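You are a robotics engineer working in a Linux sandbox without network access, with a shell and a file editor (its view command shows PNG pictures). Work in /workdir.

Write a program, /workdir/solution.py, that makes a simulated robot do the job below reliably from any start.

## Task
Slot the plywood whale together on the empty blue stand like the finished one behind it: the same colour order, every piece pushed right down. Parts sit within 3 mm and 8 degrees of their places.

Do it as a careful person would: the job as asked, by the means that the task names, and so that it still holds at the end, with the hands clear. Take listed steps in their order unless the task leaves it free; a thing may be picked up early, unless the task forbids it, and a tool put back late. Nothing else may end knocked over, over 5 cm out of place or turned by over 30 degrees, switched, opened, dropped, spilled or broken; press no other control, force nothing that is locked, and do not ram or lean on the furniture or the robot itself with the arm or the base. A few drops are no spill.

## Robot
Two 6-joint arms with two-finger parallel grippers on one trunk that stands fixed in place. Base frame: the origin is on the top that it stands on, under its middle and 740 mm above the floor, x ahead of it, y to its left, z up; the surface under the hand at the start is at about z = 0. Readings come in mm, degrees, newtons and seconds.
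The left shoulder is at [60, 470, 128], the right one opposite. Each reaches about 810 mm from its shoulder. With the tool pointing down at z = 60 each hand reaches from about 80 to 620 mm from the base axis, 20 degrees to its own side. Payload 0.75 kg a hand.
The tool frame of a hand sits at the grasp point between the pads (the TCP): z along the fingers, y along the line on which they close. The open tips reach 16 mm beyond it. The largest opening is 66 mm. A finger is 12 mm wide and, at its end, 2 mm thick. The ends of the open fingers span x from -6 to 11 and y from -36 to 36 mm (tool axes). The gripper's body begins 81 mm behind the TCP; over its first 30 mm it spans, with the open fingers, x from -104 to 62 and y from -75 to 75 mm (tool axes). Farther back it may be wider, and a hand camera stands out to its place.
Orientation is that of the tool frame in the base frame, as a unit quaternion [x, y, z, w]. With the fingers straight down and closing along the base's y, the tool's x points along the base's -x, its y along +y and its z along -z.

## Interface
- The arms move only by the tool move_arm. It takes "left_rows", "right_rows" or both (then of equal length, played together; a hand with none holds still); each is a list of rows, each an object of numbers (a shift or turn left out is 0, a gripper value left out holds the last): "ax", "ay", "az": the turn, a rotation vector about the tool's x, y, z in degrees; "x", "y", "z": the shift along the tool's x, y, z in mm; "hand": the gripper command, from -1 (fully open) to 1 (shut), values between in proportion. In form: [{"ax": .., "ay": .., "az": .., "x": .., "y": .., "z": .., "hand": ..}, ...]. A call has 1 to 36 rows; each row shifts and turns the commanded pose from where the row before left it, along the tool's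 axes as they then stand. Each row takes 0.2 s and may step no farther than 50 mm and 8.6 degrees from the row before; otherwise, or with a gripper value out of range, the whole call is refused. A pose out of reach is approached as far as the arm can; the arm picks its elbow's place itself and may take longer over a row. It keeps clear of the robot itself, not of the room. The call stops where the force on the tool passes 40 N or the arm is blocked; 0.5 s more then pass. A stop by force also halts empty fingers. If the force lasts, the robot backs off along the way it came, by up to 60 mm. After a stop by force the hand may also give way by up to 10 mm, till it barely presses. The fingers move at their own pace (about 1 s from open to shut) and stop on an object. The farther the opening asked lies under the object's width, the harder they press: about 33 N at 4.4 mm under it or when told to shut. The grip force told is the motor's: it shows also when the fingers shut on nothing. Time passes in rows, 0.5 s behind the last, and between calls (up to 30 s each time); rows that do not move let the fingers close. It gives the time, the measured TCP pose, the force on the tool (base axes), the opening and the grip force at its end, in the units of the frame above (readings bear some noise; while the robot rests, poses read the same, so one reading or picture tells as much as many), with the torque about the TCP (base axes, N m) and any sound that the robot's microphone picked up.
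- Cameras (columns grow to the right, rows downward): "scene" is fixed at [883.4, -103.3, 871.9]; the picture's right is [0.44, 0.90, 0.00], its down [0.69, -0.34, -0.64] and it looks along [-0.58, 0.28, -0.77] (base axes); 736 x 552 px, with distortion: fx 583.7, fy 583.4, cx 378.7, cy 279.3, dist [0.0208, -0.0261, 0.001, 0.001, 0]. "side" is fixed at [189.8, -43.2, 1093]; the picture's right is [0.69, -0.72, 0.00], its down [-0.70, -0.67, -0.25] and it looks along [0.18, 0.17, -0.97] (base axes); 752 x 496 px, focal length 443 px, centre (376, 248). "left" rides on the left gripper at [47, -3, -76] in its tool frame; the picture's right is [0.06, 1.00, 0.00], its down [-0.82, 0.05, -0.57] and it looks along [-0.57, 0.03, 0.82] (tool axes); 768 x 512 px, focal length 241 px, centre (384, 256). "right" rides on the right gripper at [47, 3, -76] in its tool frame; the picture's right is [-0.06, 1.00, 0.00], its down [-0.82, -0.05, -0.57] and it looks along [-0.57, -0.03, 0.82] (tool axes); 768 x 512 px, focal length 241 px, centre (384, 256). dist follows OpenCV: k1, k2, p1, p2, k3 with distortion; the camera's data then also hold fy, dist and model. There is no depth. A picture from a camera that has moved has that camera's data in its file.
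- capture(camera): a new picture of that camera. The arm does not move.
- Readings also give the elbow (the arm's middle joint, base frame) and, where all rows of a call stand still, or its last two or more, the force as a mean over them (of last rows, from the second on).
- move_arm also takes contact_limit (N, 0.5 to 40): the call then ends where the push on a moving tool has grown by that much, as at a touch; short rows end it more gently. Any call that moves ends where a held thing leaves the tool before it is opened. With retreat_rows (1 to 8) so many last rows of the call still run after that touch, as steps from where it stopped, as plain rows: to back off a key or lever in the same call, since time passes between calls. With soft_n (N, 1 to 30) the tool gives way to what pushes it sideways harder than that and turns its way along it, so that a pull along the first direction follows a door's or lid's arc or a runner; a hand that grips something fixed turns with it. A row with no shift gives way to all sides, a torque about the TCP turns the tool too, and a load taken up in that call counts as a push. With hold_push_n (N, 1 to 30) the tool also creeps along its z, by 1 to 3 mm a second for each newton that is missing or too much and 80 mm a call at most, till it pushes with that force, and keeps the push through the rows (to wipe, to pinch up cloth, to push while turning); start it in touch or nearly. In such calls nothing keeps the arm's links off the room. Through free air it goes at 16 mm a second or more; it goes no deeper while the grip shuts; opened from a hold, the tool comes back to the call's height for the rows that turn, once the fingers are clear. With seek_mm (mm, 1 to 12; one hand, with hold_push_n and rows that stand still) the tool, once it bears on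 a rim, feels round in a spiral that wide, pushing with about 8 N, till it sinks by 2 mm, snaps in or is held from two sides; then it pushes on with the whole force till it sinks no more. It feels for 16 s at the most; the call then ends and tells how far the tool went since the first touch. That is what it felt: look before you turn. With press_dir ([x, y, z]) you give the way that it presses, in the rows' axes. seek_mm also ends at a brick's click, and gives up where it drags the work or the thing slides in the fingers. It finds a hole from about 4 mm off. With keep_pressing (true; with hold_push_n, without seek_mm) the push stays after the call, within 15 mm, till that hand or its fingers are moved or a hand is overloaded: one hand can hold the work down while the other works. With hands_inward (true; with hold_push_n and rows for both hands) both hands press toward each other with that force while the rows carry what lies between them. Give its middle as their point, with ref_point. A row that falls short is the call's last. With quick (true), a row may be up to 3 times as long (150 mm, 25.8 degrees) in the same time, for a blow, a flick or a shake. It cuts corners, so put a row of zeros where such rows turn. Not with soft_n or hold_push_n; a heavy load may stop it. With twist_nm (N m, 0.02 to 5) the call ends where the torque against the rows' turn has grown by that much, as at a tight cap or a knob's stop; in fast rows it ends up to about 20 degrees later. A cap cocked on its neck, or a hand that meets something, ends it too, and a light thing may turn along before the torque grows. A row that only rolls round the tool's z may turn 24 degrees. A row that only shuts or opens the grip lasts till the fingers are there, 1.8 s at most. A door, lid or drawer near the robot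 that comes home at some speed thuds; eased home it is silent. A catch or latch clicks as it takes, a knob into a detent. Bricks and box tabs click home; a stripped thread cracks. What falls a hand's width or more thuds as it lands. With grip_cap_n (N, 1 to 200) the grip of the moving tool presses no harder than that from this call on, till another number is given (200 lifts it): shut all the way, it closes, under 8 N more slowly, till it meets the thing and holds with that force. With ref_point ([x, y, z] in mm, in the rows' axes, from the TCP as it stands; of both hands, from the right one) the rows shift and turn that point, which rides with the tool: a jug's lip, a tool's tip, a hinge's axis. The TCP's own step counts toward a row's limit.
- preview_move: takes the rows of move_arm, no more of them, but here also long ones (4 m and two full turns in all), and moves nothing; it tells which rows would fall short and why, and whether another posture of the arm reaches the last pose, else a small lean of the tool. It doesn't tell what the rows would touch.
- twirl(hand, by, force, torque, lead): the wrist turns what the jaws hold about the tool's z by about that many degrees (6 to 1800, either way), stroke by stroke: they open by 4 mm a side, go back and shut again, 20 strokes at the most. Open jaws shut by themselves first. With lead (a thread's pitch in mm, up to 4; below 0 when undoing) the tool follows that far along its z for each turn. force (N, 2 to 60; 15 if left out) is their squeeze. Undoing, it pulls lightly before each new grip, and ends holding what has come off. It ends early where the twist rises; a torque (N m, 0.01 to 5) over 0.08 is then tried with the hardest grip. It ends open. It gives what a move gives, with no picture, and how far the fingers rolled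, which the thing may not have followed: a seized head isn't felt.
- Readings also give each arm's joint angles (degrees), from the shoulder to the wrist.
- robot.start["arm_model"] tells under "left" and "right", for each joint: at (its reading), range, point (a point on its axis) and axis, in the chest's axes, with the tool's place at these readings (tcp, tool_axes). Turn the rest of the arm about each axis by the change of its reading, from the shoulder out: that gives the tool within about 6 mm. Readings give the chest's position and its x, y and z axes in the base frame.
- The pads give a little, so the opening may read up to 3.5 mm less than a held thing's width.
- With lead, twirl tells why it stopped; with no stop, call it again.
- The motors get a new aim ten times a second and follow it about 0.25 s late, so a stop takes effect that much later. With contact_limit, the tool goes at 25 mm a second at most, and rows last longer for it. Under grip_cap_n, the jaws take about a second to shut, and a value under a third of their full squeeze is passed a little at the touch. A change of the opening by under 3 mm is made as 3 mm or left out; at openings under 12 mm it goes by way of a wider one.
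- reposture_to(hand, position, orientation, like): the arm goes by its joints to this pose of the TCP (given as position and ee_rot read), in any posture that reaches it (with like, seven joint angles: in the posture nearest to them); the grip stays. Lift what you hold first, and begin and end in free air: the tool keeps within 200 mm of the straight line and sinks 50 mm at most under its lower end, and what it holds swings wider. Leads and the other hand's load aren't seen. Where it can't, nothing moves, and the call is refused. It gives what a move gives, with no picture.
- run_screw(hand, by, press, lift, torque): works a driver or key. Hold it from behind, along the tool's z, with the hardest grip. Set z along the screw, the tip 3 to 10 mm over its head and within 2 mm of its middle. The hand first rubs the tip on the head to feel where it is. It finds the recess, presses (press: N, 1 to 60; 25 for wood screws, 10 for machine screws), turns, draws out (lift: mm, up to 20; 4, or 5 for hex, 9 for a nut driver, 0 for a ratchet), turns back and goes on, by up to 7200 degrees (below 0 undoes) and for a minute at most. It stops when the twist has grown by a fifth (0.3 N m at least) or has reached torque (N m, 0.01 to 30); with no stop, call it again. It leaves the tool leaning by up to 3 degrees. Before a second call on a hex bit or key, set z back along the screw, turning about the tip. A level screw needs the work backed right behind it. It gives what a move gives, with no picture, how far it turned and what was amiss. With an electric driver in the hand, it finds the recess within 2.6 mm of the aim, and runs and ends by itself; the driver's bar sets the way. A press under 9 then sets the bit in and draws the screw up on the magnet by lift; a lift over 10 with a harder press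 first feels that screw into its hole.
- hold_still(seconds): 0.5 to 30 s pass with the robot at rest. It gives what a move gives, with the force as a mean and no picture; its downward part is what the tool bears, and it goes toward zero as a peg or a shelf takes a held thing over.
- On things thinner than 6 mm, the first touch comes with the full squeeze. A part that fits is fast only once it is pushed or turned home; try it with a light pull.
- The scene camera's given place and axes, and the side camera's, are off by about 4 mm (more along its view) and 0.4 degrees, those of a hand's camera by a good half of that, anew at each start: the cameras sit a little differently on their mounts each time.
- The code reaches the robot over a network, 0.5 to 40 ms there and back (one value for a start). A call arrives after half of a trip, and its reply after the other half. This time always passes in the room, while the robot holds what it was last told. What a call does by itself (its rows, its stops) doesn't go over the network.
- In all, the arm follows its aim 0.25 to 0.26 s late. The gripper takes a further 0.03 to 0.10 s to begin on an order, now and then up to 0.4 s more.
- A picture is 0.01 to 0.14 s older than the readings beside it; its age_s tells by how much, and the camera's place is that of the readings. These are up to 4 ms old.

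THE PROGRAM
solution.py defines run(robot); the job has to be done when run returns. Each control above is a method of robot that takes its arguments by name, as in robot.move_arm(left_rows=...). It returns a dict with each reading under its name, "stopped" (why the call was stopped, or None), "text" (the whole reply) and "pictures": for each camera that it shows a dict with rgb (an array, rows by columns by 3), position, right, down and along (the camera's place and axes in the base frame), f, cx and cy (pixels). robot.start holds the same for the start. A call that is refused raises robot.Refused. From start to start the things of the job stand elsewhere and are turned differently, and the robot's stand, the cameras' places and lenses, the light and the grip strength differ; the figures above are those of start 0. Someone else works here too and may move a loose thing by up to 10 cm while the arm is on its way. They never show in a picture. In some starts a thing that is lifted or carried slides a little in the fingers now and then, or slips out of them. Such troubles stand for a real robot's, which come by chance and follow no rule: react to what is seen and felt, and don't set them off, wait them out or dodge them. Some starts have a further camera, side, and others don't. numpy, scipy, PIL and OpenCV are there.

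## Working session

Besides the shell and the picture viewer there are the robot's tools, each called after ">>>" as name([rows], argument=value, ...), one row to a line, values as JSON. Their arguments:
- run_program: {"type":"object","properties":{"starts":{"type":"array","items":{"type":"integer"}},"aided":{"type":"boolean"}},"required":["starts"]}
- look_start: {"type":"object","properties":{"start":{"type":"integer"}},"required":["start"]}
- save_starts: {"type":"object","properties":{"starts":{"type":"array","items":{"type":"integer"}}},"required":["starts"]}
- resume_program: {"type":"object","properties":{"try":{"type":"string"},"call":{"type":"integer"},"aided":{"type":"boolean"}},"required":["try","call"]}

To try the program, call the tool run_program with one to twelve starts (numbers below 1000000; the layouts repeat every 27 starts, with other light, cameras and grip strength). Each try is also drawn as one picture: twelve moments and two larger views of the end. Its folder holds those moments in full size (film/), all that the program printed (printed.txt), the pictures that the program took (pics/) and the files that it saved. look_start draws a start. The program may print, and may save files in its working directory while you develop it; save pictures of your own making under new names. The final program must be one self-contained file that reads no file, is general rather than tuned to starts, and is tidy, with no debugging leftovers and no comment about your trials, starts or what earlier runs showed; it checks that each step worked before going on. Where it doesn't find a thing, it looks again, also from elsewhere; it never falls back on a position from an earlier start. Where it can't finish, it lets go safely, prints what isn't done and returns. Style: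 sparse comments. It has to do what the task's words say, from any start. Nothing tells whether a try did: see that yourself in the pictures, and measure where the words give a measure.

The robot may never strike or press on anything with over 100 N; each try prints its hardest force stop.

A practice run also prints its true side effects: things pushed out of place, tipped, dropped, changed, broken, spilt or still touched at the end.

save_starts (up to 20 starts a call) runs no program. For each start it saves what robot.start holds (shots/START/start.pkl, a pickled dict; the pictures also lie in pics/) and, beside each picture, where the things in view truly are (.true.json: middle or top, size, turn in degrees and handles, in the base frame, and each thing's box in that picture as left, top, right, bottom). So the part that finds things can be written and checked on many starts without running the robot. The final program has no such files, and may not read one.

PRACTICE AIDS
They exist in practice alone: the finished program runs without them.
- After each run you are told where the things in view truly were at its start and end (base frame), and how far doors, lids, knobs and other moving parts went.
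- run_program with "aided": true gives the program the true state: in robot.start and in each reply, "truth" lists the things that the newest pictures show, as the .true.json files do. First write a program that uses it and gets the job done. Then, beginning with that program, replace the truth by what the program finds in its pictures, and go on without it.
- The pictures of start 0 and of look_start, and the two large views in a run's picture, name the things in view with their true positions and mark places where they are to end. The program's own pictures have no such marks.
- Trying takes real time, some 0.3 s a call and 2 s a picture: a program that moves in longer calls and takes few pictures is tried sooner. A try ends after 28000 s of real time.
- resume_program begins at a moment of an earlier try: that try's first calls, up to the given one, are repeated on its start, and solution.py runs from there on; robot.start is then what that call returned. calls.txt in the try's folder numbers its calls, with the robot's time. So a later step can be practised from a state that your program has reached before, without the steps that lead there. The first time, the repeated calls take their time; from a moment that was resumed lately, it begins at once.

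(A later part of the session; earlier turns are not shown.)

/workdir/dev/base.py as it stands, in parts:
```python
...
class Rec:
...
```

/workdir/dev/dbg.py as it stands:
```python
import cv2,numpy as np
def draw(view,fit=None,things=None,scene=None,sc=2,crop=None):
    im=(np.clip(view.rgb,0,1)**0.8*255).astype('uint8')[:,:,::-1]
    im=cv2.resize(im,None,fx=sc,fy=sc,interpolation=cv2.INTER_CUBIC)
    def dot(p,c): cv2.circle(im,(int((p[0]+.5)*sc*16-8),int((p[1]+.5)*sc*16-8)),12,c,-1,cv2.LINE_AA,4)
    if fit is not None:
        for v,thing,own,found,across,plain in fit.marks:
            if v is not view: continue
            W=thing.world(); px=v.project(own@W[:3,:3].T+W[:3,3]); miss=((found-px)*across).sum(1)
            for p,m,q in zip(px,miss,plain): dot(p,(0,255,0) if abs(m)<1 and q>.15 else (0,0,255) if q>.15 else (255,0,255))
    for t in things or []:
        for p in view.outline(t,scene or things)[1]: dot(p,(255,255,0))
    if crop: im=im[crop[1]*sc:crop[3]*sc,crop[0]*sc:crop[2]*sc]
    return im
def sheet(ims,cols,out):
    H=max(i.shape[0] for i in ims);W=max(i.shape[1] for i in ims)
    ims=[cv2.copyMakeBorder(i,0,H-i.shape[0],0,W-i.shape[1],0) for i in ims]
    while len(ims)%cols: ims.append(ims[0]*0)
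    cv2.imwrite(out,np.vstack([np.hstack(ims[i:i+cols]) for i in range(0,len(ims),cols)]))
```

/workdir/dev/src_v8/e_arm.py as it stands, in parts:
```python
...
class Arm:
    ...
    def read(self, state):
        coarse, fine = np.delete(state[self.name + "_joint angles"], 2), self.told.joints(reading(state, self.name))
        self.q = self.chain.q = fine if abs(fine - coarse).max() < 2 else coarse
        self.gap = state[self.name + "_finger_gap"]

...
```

>>> run_program(starts=[0,1,2,4,5,7,8,9,11,12,14,17], aided=true)

```text
start 0: the program ran to its end; ended at 1165 s after 558 calls; force stops 0; side effects: none; picture: runs/022_start0/film.png
truly, at the start (base frame, mm): blue whale stand middle [260.0, 80.0, 12.0], turned 89.0 degrees; whale body middle [137.0, 146.0, 78.0], turned 71.0 degrees; red whale rib middle [351.0, -196.0, 61.0], turned 56.0 degrees; orange whale rib middle [292.0, 304.0, 60.0], turned 59.0 degrees; yellow whale rib middle [335.0, 376.0, 58.0], turned 59.0 degrees; green whale rib middle [304.0, -265.0, 54.0], turned 56.0 degrees; blue whale rib middle [270.0, 268.0, 48.0], turned 59.0 degrees; purple whale rib middle [375.0, -161.0, 43.0], turned 56.0 degrees; whale tail middle [327.0, -230.0, 43.0], turned 56.0 degrees; whale spout middle [313.0, 340.0, 43.0], turned 59.0 degrees; grooved block middle [339.0, -213.0, 11.0], turned 56.0 degrees; grooved block middle [302.0, 322.0, 11.0], turned 59.0 degrees; grooved rail middle [132.0, 131.0, 11.0], turned 71.0 degrees; finished whale model middle [52.0, -210.0, 92.0], turned 124.0 degrees
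truly, at the end (base frame, mm): blue whale stand middle [261.0, 79.0, 12.0], turned 89.0 degrees; whale body middle [261.0, 88.0, 78.0], turned 89.0 degrees; red whale rib middle [259.0, 13.0, 95.0], turned -92.0 degrees; orange whale rib middle [260.0, 41.0, 94.0], turned 88.0 degrees; yellow whale rib middle [360.0, 354.0, 72.0], turned 61.0 degrees; green whale rib middle [261.0, 96.0, 88.0], turned -92.0 degrees; blue whale rib middle [262.0, 124.0, 82.0], turned 89.0 degrees; purple whale rib middle [262.0, 152.0, 77.0], turned 89.0 degrees; whale tail middle [263.0, 209.0, 147.0], turned 89.0 degrees; whale spout middle [259.0, -17.0, 137.0], turned 89.0 degrees; grooved block middle [302.0, 322.0, 11.0], turned 59.0 degrees; grooved block middle [339.0, -213.0, 11.0], turned 56.0 degrees; finished whale model middle [52.0, -210.0, 92.0], turned 124.0 degrees; grooved rail middle [132.0, 131.0, 11.0], turned 71.0 degrees
the left arm was stopped: staged drop
the yellow rib isn't where it was
the yellow rib isn't where it was
the yellow rib isn't where it was
the yellow rib isn't where it was
the yellow rib isn't where it was
the yellow rib isn't where it was
the yellow rib isn't where it was
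the yellow rib isn't where it was
the yellow rib isn't where it was
the left arm was stopped: staged drop
the yellow rib isn't where it was
the yellow rib isn't where it was
the yellow rib isn't where it was
the yellow rib isn't where it was
the yellow rib isn't where it was
the yellow rib isn't where it was
the yellow rib isn't where it was
the yellow rib isn't where it was
the yellow rib isn't where it was
the yellow rib isn't where it was
the yellow rib isn't where it was
the yellow rib isn't where it was
the yellow rib isn't where it was
the yellow rib isn't where it was
the yellow rib isn't where it was
the yellow rib isn't where it was
the yellow rib isn't where it was
the yellow rib isn't where it was
the yellow rib isn't where it was
the yellow rib isn't where it was
Not in place: yellow rib
real 1335 cpu 139 calls 558

start 1: the program ran to its end; ended at 1285 s after 531 calls; force stops 0; side effects: whale green on the floor; picture: runs/022_start1/film.png
truly, at the start (base frame, mm): blue whale stand middle [399.0, -56.0, 12.0], turned -76.0 degrees; whale body middle [135.0, -152.0, 78.0], turned 71.0 degrees; red whale rib middle [315.0, -312.0, 61.0], turned 96.0 degrees; orange whale rib middle [189.0, 164.0, 60.0], turned 71.0 degrees; yellow whale rib middle [216.0, 244.0, 58.0], turned 71.0 degrees; green whale rib middle [324.0, -395.0, 54.0], turned 96.0 degrees; blue whale rib middle [176.0, 124.0, 48.0], turned 71.0 degrees; purple whale rib middle [311.0, -270.0, 43.0], turned 96.0 degrees; whale tail middle [320.0, -354.0, 43.0], turned 96.0 degrees; whale spout middle [202.0, 204.0, 43.0], turned 71.0 degrees; grooved block middle [318.0, -333.0, 11.0], turned 96.0 degrees; grooved block middle [195.0, 184.0, 11.0], turned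 71.0 degrees; grooved rail middle [130.0, -166.0, 11.0], turned 71.0 degrees
truly, at the end (base frame, mm): blue whale stand middle [400.0, -55.0, 12.0], turned -76.0 degrees; whale body middle [402.0, -64.0, 78.0], turned -76.0 degrees; red whale rib middle [384.0, 9.0, 95.0], turned 105.0 degrees; orange whale rib middle [391.0, -18.0, 94.0], turned 104.0 degrees; yellow whale rib middle [397.0, -45.0, 92.0], turned 104.0 degrees; blue whale rib middle [411.0, -99.0, 82.0], turned -76.0 degrees; purple whale rib middle [418.0, -126.0, 77.0], turned 104.0 degrees; whale tail middle [432.0, -181.0, 147.0], turned 104.0 degrees; whale spout middle [376.0, 38.0, 137.0], turned 105.0 degrees; grooved block middle [318.0, -332.0, 11.0], turned 96.0 degrees; grooved block middle [196.0, 185.0, 11.0], turned 72.0 degrees; grooved rail middle [130.0, -166.0, 11.0], turned 71.0 degrees
the right arm was stopped: staged drop
can't find the green rib
the right arm was stopped: staged drop
can't find the green rib
can't find the green rib
Not in place: green rib
real 1386 cpu 124 calls 531

start 2: the program ran to its end; ended at 1113 s after 476 calls; force stops 0; side effects: none; picture: runs/022_start2/film.png
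truly, at the start (base frame, mm): blue whale stand middle [153.0, 9.0, 12.0], turned -92.0 degrees; whale body middle [300.0, -23.0, 78.0], turned -80.0 degrees; red whale rib middle [165.0, 247.0, 61.0], turned -59.0 degrees; orange whale rib middle [206.0, -283.0, 60.0], turned -76.0 degrees; yellow whale rib middle [226.0, -365.0, 58.0], turned -76.0 degrees; green whale rib middle [121.0, 319.0, 54.0], turned -59.0 degrees; blue whale rib middle [196.0, -242.0, 48.0], turned -76.0 degrees; purple whale rib middle [186.0, 211.0, 43.0], turned -59.0 degrees; whale tail middle [143.0, 283.0, 43.0], turned -59.0 degrees; whale spout middle [216.0, -324.0, 43.0], turned -76.0 degrees; grooved rail middle [297.0, -7.0, 11.0], turned -80.0 degrees; grooved block middle [211.0, -304.0, 11.0], turned -76.0 degrees; finished whale model middle [391.0, 308.0, 92.0], turned -48.0 degrees; grooved block middle [154.0, 265.0, 11.0], turned -59.0 degrees
truly, at the end (base frame, mm): blue whale stand middle [129.0, -79.0, 12.0], turned -93.0 degrees; whale body middle [128.0, -88.0, 78.0], turned -93.0 degrees; red whale rib middle [132.0, -13.0, 95.0], turned -93.0 degrees; orange whale rib middle [131.0, -41.0, 94.0], turned -94.0 degrees; yellow whale rib middle [129.0, -68.0, 92.0], turned -94.0 degrees; green whale rib middle [128.0, -96.0, 88.0], turned 86.0 degrees; blue whale rib middle [126.0, -124.0, 82.0], turned 86.0 degrees; purple whale rib middle [167.0, -65.0, 45.0], turned 177.0 degrees; whale tail middle [121.0, -208.0, 147.0], turned -93.0 degrees; whale spout middle [134.0, 17.0, 137.0], turned -93.0 degrees; finished whale model middle [391.0, 308.0, 92.0], turned -48.0 degrees; grooved block middle [211.0, -304.0, 11.0], turned -76.0 degrees; grooved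 block middle [154.0, 265.0, 11.0], turned -59.0 degrees
the stand has moved
the stand has moved
the right arm was stopped: staged drop
the purple rib is out of reach
the left arm was stopped: staged drop
the purple rib is out of reach
the purple rib is out of reach
Not in place: purple rib
real 1302 cpu 127 calls 476

start 4: the program ran to its end; ended at 1570 s after 642 calls; force stops 0; side effects: whale green on the floor; picture: runs/022_start4/film.png
truly, at the start (base frame, mm): blue whale stand middle [197.0, -16.0, 12.0], turned 91.0 degrees; whale body middle [96.0, 20.0, 78.0], turned 91.0 degrees; red whale rib middle [115.0, -235.0, 61.0], turned 78.0 degrees; orange whale rib middle [192.0, 233.0, 60.0], turned 84.0 degrees; yellow whale rib middle [201.0, 317.0, 58.0], turned 84.0 degrees; green whale rib middle [97.0, -317.0, 54.0], turned 78.0 degrees; blue whale rib middle [188.0, 192.0, 48.0], turned 84.0 degrees; purple whale rib middle [124.0, -194.0, 43.0], turned 78.0 degrees; whale tail middle [106.0, -276.0, 43.0], turned 78.0 degrees; whale spout middle [197.0, 275.0, 43.0], turned 84.0 degrees; grooved block middle [195.0, 254.0, 11.0], turned 84.0 degrees; grooved rail middle [97.0, 4.0, 11.0], turned 91.0 degrees; grooved block middle [111.0, -256.0, 11.0], turned 78.0 degrees
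truly, at the end (base frame, mm): blue whale stand middle [197.0, -16.0, 12.0], turned 91.0 degrees; whale body middle [197.0, -7.0, 78.0], turned 91.0 degrees; red whale rib middle [198.0, -82.0, 95.0], turned -89.0 degrees; orange whale rib middle [198.0, -54.0, 94.0], turned 90.0 degrees; yellow whale rib middle [197.0, -27.0, 92.0], turned 91.0 degrees; green whale rib middle [1220.0, 92.0, -737.0], turned -51.0 degrees; blue whale rib middle [196.0, 29.0, 82.0], turned -89.0 degrees; purple whale rib middle [195.0, 57.0, 77.0], turned 90.0 degrees; whale tail middle [194.0, 113.0, 147.0], turned -89.0 degrees; whale spout middle [199.0, -112.0, 137.0], turned -90.0 degrees; grooved block middle [195.0, 256.0, 11.0], turned 84.0 degrees; grooved block middle [111.0, -256.0, 11.0], turned 78.0 degrees
the right arm was stopped: staged drop
can't find the green rib
the left arm was stopped: staged drop
the orange rib has moved
the orange rib has moved
the orange rib has moved
the orange rib has moved
the orange rib has moved
the orange rib has moved
the orange rib has moved
the orange rib has moved
the orange rib has moved
the orange rib has moved
the orange rib has moved
the orange rib has moved
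can't find the green rib
can't find the green rib
Not in place: green rib
real 1738 cpu 175 calls 642

start 5: the program ran to its end; ended at 957 s after 445 calls; force stops 0; side effects: none; picture: runs/022_start5/film.png
truly, at the start (base frame, mm): blue whale stand middle [348.0, 77.0, 12.0], turned 72.0 degrees; whale body middle [180.0, 147.0, 78.0], turned 73.0 degrees; red whale rib middle [355.0, -146.0, 61.0], turned 94.0 degrees; orange whale rib middle [240.0, 387.0, 60.0], turned 56.0 degrees; yellow whale rib middle [286.0, 457.0, 58.0], turned 56.0 degrees; green whale rib middle [361.0, -230.0, 54.0], turned 94.0 degrees; blue whale rib middle [216.0, 353.0, 48.0], turned 56.0 degrees; purple whale rib middle [352.0, -104.0, 43.0], turned 94.0 degrees; whale tail middle [358.0, -188.0, 43.0], turned 94.0 degrees; whale spout middle [263.0, 422.0, 43.0], turned 56.0 degrees; grooved block middle [356.0, -167.0, 11.0], turned 94.0 degrees; grooved rail middle [176.0, 132.0, 11.0], turned 73.0 degrees; grooved block middle [251.0, 405.0, 11.0], turned 56.0 degrees
truly, at the end (base frame, mm): blue whale stand middle [348.0, 77.0, 12.0], turned 72.0 degrees; whale body middle [351.0, 86.0, 78.0], turned 72.0 degrees; red whale rib middle [327.0, 14.0, 95.0], turned 72.0 degrees; orange whale rib middle [336.0, 41.0, 94.0], turned 72.0 degrees; yellow whale rib middle [345.0, 67.0, 92.0], turned 72.0 degrees; green whale rib middle [353.0, 94.0, 88.0], turned -108.0 degrees; blue whale rib middle [362.0, 120.0, 82.0], turned 72.0 degrees; purple whale rib middle [371.0, 147.0, 77.0], turned -108.0 degrees; whale tail middle [389.0, 200.0, 147.0], turned -108.0 degrees; whale spout middle [318.0, -14.0, 137.0], turned -108.0 degrees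; grooved block middle [251.0, 405.0, 11.0], turned 56.0 degrees; grooved block middle [356.0, -168.0, 11.0], turned 94.0 degrees; grooved rail middle [176.0, 132.0, 11.0], turned 73.0 degrees
the right arm was stopped: staged drop
the left arm was stopped: staged drop
The whale is finished.
real 1164 cpu 81 calls 445

start 7: the program ran to its end; ended at 308 s after 125 calls; force stops 0; side effects: none; picture: runs/022_start7/film.png
truly, at the start (base frame, mm): blue whale stand middle [226.0, -68.0, 12.0], turned 81.0 degrees; whale body middle [106.0, -86.0, 78.0], turned 85.0 degrees; red whale rib middle [285.0, -288.0, 61.0], turned 123.0 degrees; orange whale rib middle [70.0, 222.0, 60.0], turned 61.0 degrees; yellow whale rib middle [111.0, 296.0, 58.0], turned 61.0 degrees; green whale rib middle [330.0, -359.0, 54.0], turned 123.0 degrees; blue whale rib middle [50.0, 185.0, 48.0], turned 61.0 degrees; purple whale rib middle [262.0, -253.0, 43.0], turned 123.0 degrees; whale tail middle [307.0, -323.0, 43.0], turned 123.0 degrees; whale spout middle [90.0, 259.0, 43.0], turned 61.0 degrees; grooved block middle [296.0, -306.0, 11.0], turned 123.0 degrees; grooved rail middle [105.0, -101.0, 11.0], turned 85.0 degrees; grooved block middle [80.0, 241.0, 11.0], turned 61.0 degrees
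truly, at the end (base frame, mm): blue whale stand middle [226.0, -67.0, 12.0], turned 81.0 degrees; whale body middle [226.0, -58.0, 78.0], turned 81.0 degrees; red whale rib middle [284.0, -288.0, 61.0], turned 123.0 degrees; orange whale rib middle [71.0, 223.0, 60.0], turned 61.0 degrees; yellow whale rib middle [111.0, 297.0, 58.0], turned 61.0 degrees; green whale rib middle [330.0, -358.0, 54.0], turned 123.0 degrees; blue whale rib middle [217.0, -20.0, 112.0], turned 81.0 degrees; purple whale rib middle [236.0, 6.0, 77.0], turned 81.0 degrees; whale tail middle [307.0, -323.0, 43.0], turned 123.0 degrees; whale spout middle [91.0, 260.0, 43.0], turned 61.0 degrees; grooved rail middle [105.0, -101.0, 11.0], turned 85.0 degrees; grooved block middle [81.0, 241.0, 11.0], turned 61.0 degrees; grooved block middle [296.0, -305.0, 11.0], turned 123.0 degrees; finished whale model middle [-72.0, -208.0, 92.0], turned 112.0 degrees
the left arm was stopped: staged drop
Traceback (most recent call last):
  File "solution.py", line 2052, in run
    try: _plain(Recorder(robot))
         ~~~~~~^^^^^^^^^^^^^^^^^
  File "solution.py", line 1902, in run
    if attempt(job.build) is not None:
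       ~~~~~~~^^^^^^^^^^^
  File "solution.py", line 1558, in attempt
    step(*arguments)
    ~~~~^^^^^^^^^^^^
  File "solution.py", line 1891, in build
    self.fit(part)
    ~~~~~~~~^^^^^^
  File "solution.py", line 1951, in g
    r = f(self, *a, **k)
  File "solution.py", line 1851, in fit
    trouble = attempt(self.advance, part)
  File "solution.py", line 1558, in attempt
    step(*arguments)
    ~~~~^^^^^^^^^^^^
  File "solution.py", line 1840, in advance
    self.pick(step.arm, part, step.grasp)
    ~~~~~~~~~^^^^^^^^^^^^^^^^^^^^^^^^^^^^
  File "solution.py", line 2031, in g
    return f(job, arm, part, *a)
  File "solution.py", line 1951, in g
    r = f(self, *a, **k)
  File "solution.py", line 1660, in pick
    self.confirm([arm.camera, self.fixed[0]], part, *self.roots())
    ~~~~~~~~~~~~^^^^^^^^^^^^^^^^^^^^^^^^^^^^^^^^^^^^^^^^^^^^^^^^^^
  File "solution.py", line 1626, in confirm
    fit = self.look(cameras, *subjects)[1]
          ~~~~~~~~~^^^^^^^^^^^^^^^^^^^^
  File "solution.py", line 1952, in g
    if after: after(self, r, time.process_time() - t, *a, **k)
              ~~~~~^^^^^^^^^^^^^^^^^^^^^^^^^^^^^^^^^^^^^^^^^^^
  File "solution.py", line 1972, in after_look
    log('    ', p.name, 'off', p.offset(), 'sd', job.belief.spread(p, p.host).round(1), 'sup %.2f/%d' % fit.support(p), 'in', p.parent.name, slide(p), 'lean %.1f' % job.body.offset()[3] if p is not job.body else '')
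                                                                                                                              ^^^^^^^^^^^^^
AttributeError: 'NoneType' object has no attribute 'name'

real 372 cpu 47 calls 125

start 8: the program ran to its end; ended at 1543 s after 764 calls; force stops 1, the hardest at 47 N; side effects: none; picture: runs/022_start8/film.png
truly, at the start (base frame, mm): blue whale stand middle [220.0, 101.0, 12.0], turned 85.0 degrees; whale body middle [97.0, 141.0, 78.0], turned 96.0 degrees; red whale rib middle [173.0, -239.0, 61.0], turned 68.0 degrees; orange whale rib middle [263.0, 329.0, 60.0], turned 90.0 degrees; yellow whale rib middle [264.0, 413.0, 58.0], turned 90.0 degrees; green whale rib middle [142.0, -317.0, 54.0], turned 68.0 degrees; blue whale rib middle [263.0, 287.0, 48.0], turned 90.0 degrees; purple whale rib middle [188.0, -200.0, 43.0], turned 68.0 degrees; whale tail middle [157.0, -278.0, 43.0], turned 68.0 degrees; whale spout middle [263.0, 371.0, 43.0], turned 90.0 degrees; grooved block middle [263.0, 350.0, 11.0], turned 90.0 degrees; grooved rail middle [99.0, 126.0, 11.0], turned 96.0 degrees; grooved block middle [165.0, -259.0, 11.0], turned 68.0 degrees
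truly, at the end (base frame, mm): blue whale stand middle [406.0, 204.0, 12.0], turned 105.0 degrees; whale body middle [404.0, 214.0, 78.0], turned 105.0 degrees; red whale rib middle [423.0, 141.0, 95.0], turned -77.0 degrees; orange whale rib middle [416.0, 168.0, 94.0], turned 104.0 degrees; yellow whale rib middle [409.0, 195.0, 92.0], turned -76.0 degrees; green whale rib middle [402.0, 222.0, 88.0], turned 103.0 degrees; blue whale rib middle [395.0, 249.0, 82.0], turned 105.0 degrees; purple whale rib middle [388.0, 276.0, 77.0], turned 105.0 degrees; whale tail middle [374.0, 330.0, 147.0], turned 105.0 degrees; whale spout middle [431.0, 112.0, 137.0], turned 105.0 degrees; grooved block middle [267.0, 461.0, 11.0], turned 87.0 degrees; grooved block middle [165.0, -259.0, 11.0], turned 68.0 degrees
the left arm was stopped: staged drop
the blue rib is out of reach
the left arm was stopped: staged drop
the yellow rib isn't in the fingers
the left arm can't reach
the left arm can't reach
the left arm can't reach
the left arm can't reach
the left arm can't reach
the left arm can't reach
the left arm can't reach
the left arm can't reach
the left arm can't reach
the left arm can't reach
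the left arm can't reach
the left arm can't reach
the left arm can't reach
the left arm can't reach
the orange rib isn't in the fingers
no way for the left arm
the left arm can't reach
the left arm was stopped: stopped in row 6 (left hand): the force on the tool passed its limit at 47 N (the readings are from after the stop); the commanded pose is now the measured one
the orange rib has moved
the orange rib isn't where it was
the orange rib isn't where it was
The whale is finished.
real 1743 cpu 154 calls 764

start 9: the program ran to its end; ended at 1191 s after 536 calls; force stops 0; side effects: none; picture: runs/022_start9/film.png
truly, at the start (base frame, mm): blue whale stand middle [317.0, -128.0, 12.0], turned -90.0 degrees; whale body middle [123.0, -78.0, 78.0], turned 112.0 degrees; red whale rib middle [209.0, -378.0, 61.0], turned 114.0 degrees; orange whale rib middle [319.0, 85.0, 60.0], turned 55.0 degrees; yellow whale rib middle [367.0, 154.0, 58.0], turned 55.0 degrees; green whale rib middle [244.0, -454.0, 54.0], turned 114.0 degrees; blue whale rib middle [295.0, 51.0, 48.0], turned 55.0 degrees; purple whale rib middle [192.0, -339.0, 43.0], turned 114.0 degrees; whale tail middle [227.0, -416.0, 43.0], turned 114.0 degrees; whale spout middle [343.0, 120.0, 43.0], turned 55.0 degrees; grooved block middle [331.0, 102.0, 11.0], turned 55.0 degrees; grooved rail middle [129.0, -92.0, 11.0], turned 112.0 degrees; grooved block middle [218.0, -397.0, 11.0], turned 114.0 degrees; finished whale model middle [-41.0, -218.0, 92.0], turned 107.0 degrees
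truly, at the end (base frame, mm): blue whale stand middle [318.0, -128.0, 12.0], turned -90.0 degrees; whale body middle [318.0, -137.0, 78.0], turned -90.0 degrees; red whale rib middle [318.0, -62.0, 95.0], turned 90.0 degrees; orange whale rib middle [318.0, -90.0, 94.0], turned 90.0 degrees; yellow whale rib middle [318.0, -118.0, 92.0], turned -90.0 degrees; green whale rib middle [318.0, -145.0, 88.0], turned 89.0 degrees; blue whale rib middle [318.0, -173.0, 82.0], turned -90.0 degrees; purple whale rib middle [317.0, -201.0, 77.0], turned -90.0 degrees; whale tail middle [317.0, -257.0, 147.0], turned -90.0 degrees; whale spout middle [318.0, -32.0, 137.0], turned -90.0 degrees; grooved block middle [218.0, -397.0, 11.0], turned 114.0 degrees; grooved block middle [331.0, 102.0, 11.0], turned 55.0 degrees
the right arm was stopped: staged drop
the left arm was stopped: staged drop
The whale is finished.
real 1431 cpu 121 calls 536

start 11: the program ran to its end; ended at 922 s after 433 calls; force stops 0; side effects: none; picture: runs/022_start11/film.png
truly, at the start (base frame, mm): blue whale stand middle [276.0, 51.0, 12.0], turned -71.0 degrees; whale body middle [95.0, 165.0, 78.0], turned 76.0 degrees; red whale rib middle [149.0, -223.0, 61.0], turned 78.0 degrees; orange whale rib middle [330.0, 343.0, 60.0], turned 127.0 degrees; yellow whale rib middle [279.0, 410.0, 58.0], turned 127.0 degrees; green whale rib middle [131.0, -305.0, 54.0], turned 78.0 degrees; blue whale rib middle [355.0, 309.0, 48.0], turned 127.0 degrees; purple whale rib middle [158.0, -182.0, 43.0], turned 78.0 degrees; whale tail middle [140.0, -264.0, 43.0], turned 78.0 degrees; whale spout middle [305.0, 376.0, 43.0], turned 127.0 degrees; grooved block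 middle [317.0, 359.0, 11.0], turned 127.0 degrees; grooved rail middle [91.0, 150.0, 11.0], turned 76.0 degrees; grooved block middle [144.0, -244.0, 11.0], turned 78.0 degrees; finished whale model middle [-2.0, -212.0, 92.0], turned 96.0 degrees
truly, at the end (base frame, mm): blue whale stand middle [279.0, 54.0, 12.0], turned -70.0 degrees; whale body middle [282.0, 46.0, 78.0], turned -70.0 degrees; red whale rib middle [256.0, 117.0, 95.0], turned -70.0 degrees; orange whale rib middle [265.0, 90.0, 94.0], turned 110.0 degrees; yellow whale rib middle [275.0, 64.0, 92.0], turned 109.0 degrees; green whale rib middle [284.0, 38.0, 88.0], turned -70.0 degrees; blue whale rib middle [294.0, 11.0, 82.0], turned -69.0 degrees; purple whale rib middle [303.0, -15.0, 77.0], turned 110.0 degrees; whale tail middle [322.0, -68.0, 147.0], turned -70.0 degrees; whale spout middle [246.0, 145.0, 137.0], turned 110.0 degrees; grooved block middle [317.0, 360.0, 11.0], turned 127.0 degrees; grooved block middle [144.0, -243.0, 11.0], turned 78.0 degrees; finished whale model middle [-2.0, -212.0, 92.0], turned 96.0 degrees
the right arm was stopped: staged drop
the purple rib isn't in the fingers
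the left arm was stopped: staged drop
The whale is finished.
real 1107 cpu 85 calls 433

start 12: the program ran to its end; ended at 1138 s after 510 calls; force stops 0; side effects: none; picture: runs/022_start12/film.png
truly, at the start (base frame, mm): blue whale stand middle [335.0, 57.0, 12.0], turned 71.0 degrees; whale body middle [175.0, 94.0, 78.0], turned 71.0 degrees; red whale rib middle [157.0, -158.0, 61.0], turned 89.0 degrees; orange whale rib middle [230.0, 388.0, 60.0], turned 86.0 degrees; yellow whale rib middle [237.0, 472.0, 58.0], turned 86.0 degrees; green whale rib middle [155.0, -242.0, 54.0], turned 89.0 degrees; blue whale rib middle [227.0, 346.0, 48.0], turned 86.0 degrees; purple whale rib middle [158.0, -116.0, 43.0], turned 89.0 degrees; whale tail middle [156.0, -200.0, 43.0], turned 89.0 degrees; whale spout middle [234.0, 430.0, 43.0], turned 86.0 degrees; grooved rail middle [170.0, 80.0, 11.0], turned 71.0 degrees; grooved block middle [157.0, -179.0, 11.0], turned 89.0 degrees; grooved block middle [232.0, 409.0, 11.0], turned 86.0 degrees
truly, at the end (base frame, mm): blue whale stand middle [335.0, 56.0, 12.0], turned 71.0 degrees; whale body middle [338.0, 65.0, 78.0], turned 71.0 degrees; red whale rib middle [313.0, -6.0, 95.0], turned -110.0 degrees; orange whale rib middle [323.0, 20.0, 94.0], turned 70.0 degrees; yellow whale rib middle [332.0, 47.0, 92.0], turned -109.0 degrees; green whale rib middle [341.0, 73.0, 88.0], turned 71.0 degrees; blue whale rib middle [350.0, 99.0, 82.0], turned 71.0 degrees; purple whale rib middle [360.0, 126.0, 77.0], turned 70.0 degrees; whale tail middle [378.0, 179.0, 147.0], turned 71.0 degrees; whale spout middle [303.0, -34.0, 137.0], turned 70.0 degrees; grooved block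 middle [232.0, 409.0, 11.0], turned 86.0 degrees; grooved block middle [157.0, -181.0, 11.0], turned 88.0 degrees
the left arm was stopped: staged drop
the left arm was stopped: staged drop
The whale is finished.
real 1382 cpu 113 calls 510

start 14: the program ran to its end; ended at 958 s after 441 calls; force stops 0; side effects: none; picture: runs/022_start14/film.png
truly, at the start (base frame, mm): blue whale stand middle [262.0, 76.0, 12.0], turned -85.0 degrees; whale body middle [104.0, 138.0, 78.0], turned 104.0 degrees; red whale rib middle [169.0, -234.0, 61.0], turned 95.0 degrees; orange whale rib middle [209.0, 350.0, 60.0], turned 79.0 degrees; yellow whale rib middle [225.0, 432.0, 58.0], turned 79.0 degrees; green whale rib middle [177.0, -318.0, 54.0], turned 95.0 degrees; blue whale rib middle [201.0, 309.0, 48.0], turned 79.0 degrees; purple whale rib middle [165.0, -192.0, 43.0], turned 95.0 degrees; whale tail middle [173.0, -276.0, 43.0], turned 95.0 degrees; whale spout middle [217.0, 391.0, 43.0], turned 79.0 degrees; grooved block middle [213.0, 370.0, 11.0], turned 79.0 degrees; grooved block middle [171.0, -255.0, 11.0], turned 95.0 degrees; grooved rail middle [108.0, 123.0, 11.0], turned 104.0 degrees
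truly, at the end (base frame, mm): blue whale stand middle [263.0, 75.0, 12.0], turned -85.0 degrees; whale body middle [264.0, 66.0, 78.0], turned -85.0 degrees; red whale rib middle [258.0, 141.0, 95.0], turned 96.0 degrees; orange whale rib middle [260.0, 113.0, 94.0], turned 95.0 degrees; yellow whale rib middle [262.0, 85.0, 92.0], turned -85.0 degrees; green whale rib middle [264.0, 58.0, 88.0], turned 94.0 degrees; blue whale rib middle [267.0, 30.0, 82.0], turned 95.0 degrees; purple whale rib middle [269.0, 2.0, 77.0], turned -85.0 degrees; whale tail middle [273.0, -54.0, 147.0], turned -86.0 degrees; whale spout middle [255.0, 171.0, 137.0], turned 96.0 degrees; grooved block middle [213.0, 370.0, 11.0], turned 79.0 degrees; grooved block middle [170.0, -256.0, 11.0], turned 95.0 degrees
the yellow rib isn't where it was
the left arm was stopped: staged drop
the right arm was stopped: staged drop
The whale is finished.
real 1149 cpu 121 calls 441

start 17: the program ran to its end; ended at 1202 s after 561 calls; force stops 0; side effects: none; picture: runs/022_start17/film.png
truly, at the start (base frame, mm): blue whale stand middle [227.0, -23.0, 12.0], turned 107.0 degrees; whale body middle [97.0, 71.0, 78.0], turned 89.0 degrees; red whale rib middle [289.0, -296.0, 61.0], turned 109.0 degrees; orange whale rib middle [221.0, 254.0, 60.0], turned 96.0 degrees; yellow whale rib middle [212.0, 338.0, 58.0], turned 96.0 degrees; green whale rib middle [316.0, -375.0, 54.0], turned 109.0 degrees; blue whale rib middle [225.0, 212.0, 48.0], turned 96.0 degrees; purple whale rib middle [275.0, -256.0, 43.0], turned 109.0 degrees; whale tail middle [303.0, -336.0, 43.0], turned 109.0 degrees; whale spout middle [216.0, 296.0, 43.0], turned 96.0 degrees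; grooved block middle [296.0, -316.0, 11.0], turned 109.0 degrees; grooved block middle [218.0, 275.0, 11.0], turned 96.0 degrees; grooved rail middle [97.0, 56.0, 11.0], turned 89.0 degrees; finished whale model middle [-77.0, -219.0, 92.0], turned 118.0 degrees
truly, at the end (base frame, mm): blue whale stand middle [264.0, -15.0, 12.0], turned 89.0 degrees; whale body middle [264.0, -6.0, 78.0], turned 89.0 degrees; red whale rib middle [262.0, -82.0, 95.0], turned 87.0 degrees; orange whale rib middle [262.0, -54.0, 94.0], turned 89.0 degrees; yellow whale rib middle [264.0, -26.0, 92.0], turned -91.0 degrees; green whale rib middle [264.0, 2.0, 88.0], turned 89.0 degrees; blue whale rib middle [265.0, 30.0, 82.0], turned -90.0 degrees; purple whale rib middle [265.0, 58.0, 77.0], turned 93.0 degrees; whale tail middle [267.0, 114.0, 147.0], turned 89.0 degrees; whale spout middle [261.0, -111.0, 137.0], turned 88.0 degrees; grooved block middle [296.0, -316.0, 11.0], turned 109.0 degrees; grooved block middle [218.0, 275.0, 11.0], turned 96.0 degrees
the left arm was stopped: staged drop
the left arm was stopped: staged drop
The whale is finished.
real 1435 cpu 111 calls 561
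```

```bash
cd /workdir; cat > dev/hm.py <<'EOF'
exec(open('dev/base.py').read())
# hm.py run: when holders moved
r=Rec(sys.argv[1]); seen=[]
for i,(n,k,rep,p) in enumerate(r.log):
    for t in rep.get('truth',[]):
        if any(w in t['name'] for w in ('stand','block','rail','model')):
            c=np.array(t['centre']); same=[s for s in seen if s[0]==t['name']]
            s=min(same,key=lambda s:np.linalg.norm(s[1]-c)) if same else None
            if s is None or ('block' in t['name'] and len(same)<2 and np.linalg.norm(s[1]-c)>200): seen.append([t['name'],c,i+1]); continue
            if np.linalg.norm(s[1]-c)>5: print(' calls',s[2],'-',i+1,t['name'],s[1],'->',c,t['yaw']); s[1]=c
            s[2]=i+1
EOF
for s in 2 8 17; do echo == $s; python3 dev/hm.py 022_start$s; grep -E "CHAOS drop" runs/022_start$s/log.txt; done; for s in 0 1 4 5 7 9 11 12 14; do echo == $s; grep -E "CHAOS drop" runs/022_start$s/log.txt; done
```

```text
== 2
 calls 41 - 42 blue whale stand [153.   9.  12.] -> [129. -80.  12.] -93.0
118     CHAOS drop purple rib [163.7, -4.3, 347.2]
393     CHAOS drop tail [108.6, 217.4, 159.0]
== 8
 calls 395 - 396 grooved rail [ 99. 126.  11.] -> [ 90. -15.  11.] 99.0
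 calls 401 - 402 blue whale stand [220. 101.  12.] -> [406. 204.  12.] 104.0
 calls 395 - 402 grooved block [263. 350.  11.] -> [271. 437.  11.] 93.0
 calls 403 - 404 grooved block [271. 437.  11.] -> [267. 444.  11.] 92.0
 calls 405 - 406 grooved block [267. 444.  11.] -> [267. 460.  11.] 87.0
125     CHAOS drop blue rib [239.1, 272.7, 238.7]
206     CHAOS drop yellow rib [267.3, 448.1, 212.9]
== 17
 calls 267 - 268 blue whale stand [227. -23.  12.] -> [263. -16.  12.] 89.0
252     CHAOS drop orange rib [150.8, 94.8, 242.9]
401     CHAOS drop spout [196.7, 244.5, 143.1]
== 0
235     CHAOS drop yellow rib [350.4, 361.2, 233.9]
308     CHAOS drop orange rib [246.7, 35.1, 239.5]
== 1
168     CHAOS drop green rib [309.9, -395.8, 145.1]
230     CHAOS drop yellow rib [163.3, -84.3, 306.0]
== 4
156     CHAOS drop green rib [236.8, -47.7, 226.7]
245     CHAOS drop orange rib [185.7, 228.3, 180.0]
== 5
301     CHAOS drop red rib [309.6, 19.9, 229.7]
320     CHAOS drop spout [270.5, 416.8, 142.1]
== 7
111     CHAOS drop blue rib [195.7, -21.6, 205.1]
== 9
 76     CHAOS drop purple rib [193.1, -329.1, 151.2]
424     CHAOS drop spout [352.1, -3.3, 213.3]
== 11
 71     CHAOS drop purple rib [179.3, -121.2, 134.6]
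292     CHAOS drop orange rib [258.2, 94.9, 238.2]
== 12
 87     CHAOS drop purple rib [194.2, 109.2, 345.2]
183     CHAOS drop blue rib [237.4, 316.4, 158.9]
== 14
258     CHAOS drop orange rib [251.0, 109.9, 257.0]
300     CHAOS drop red rib [114.7, -211.1, 210.1]
```

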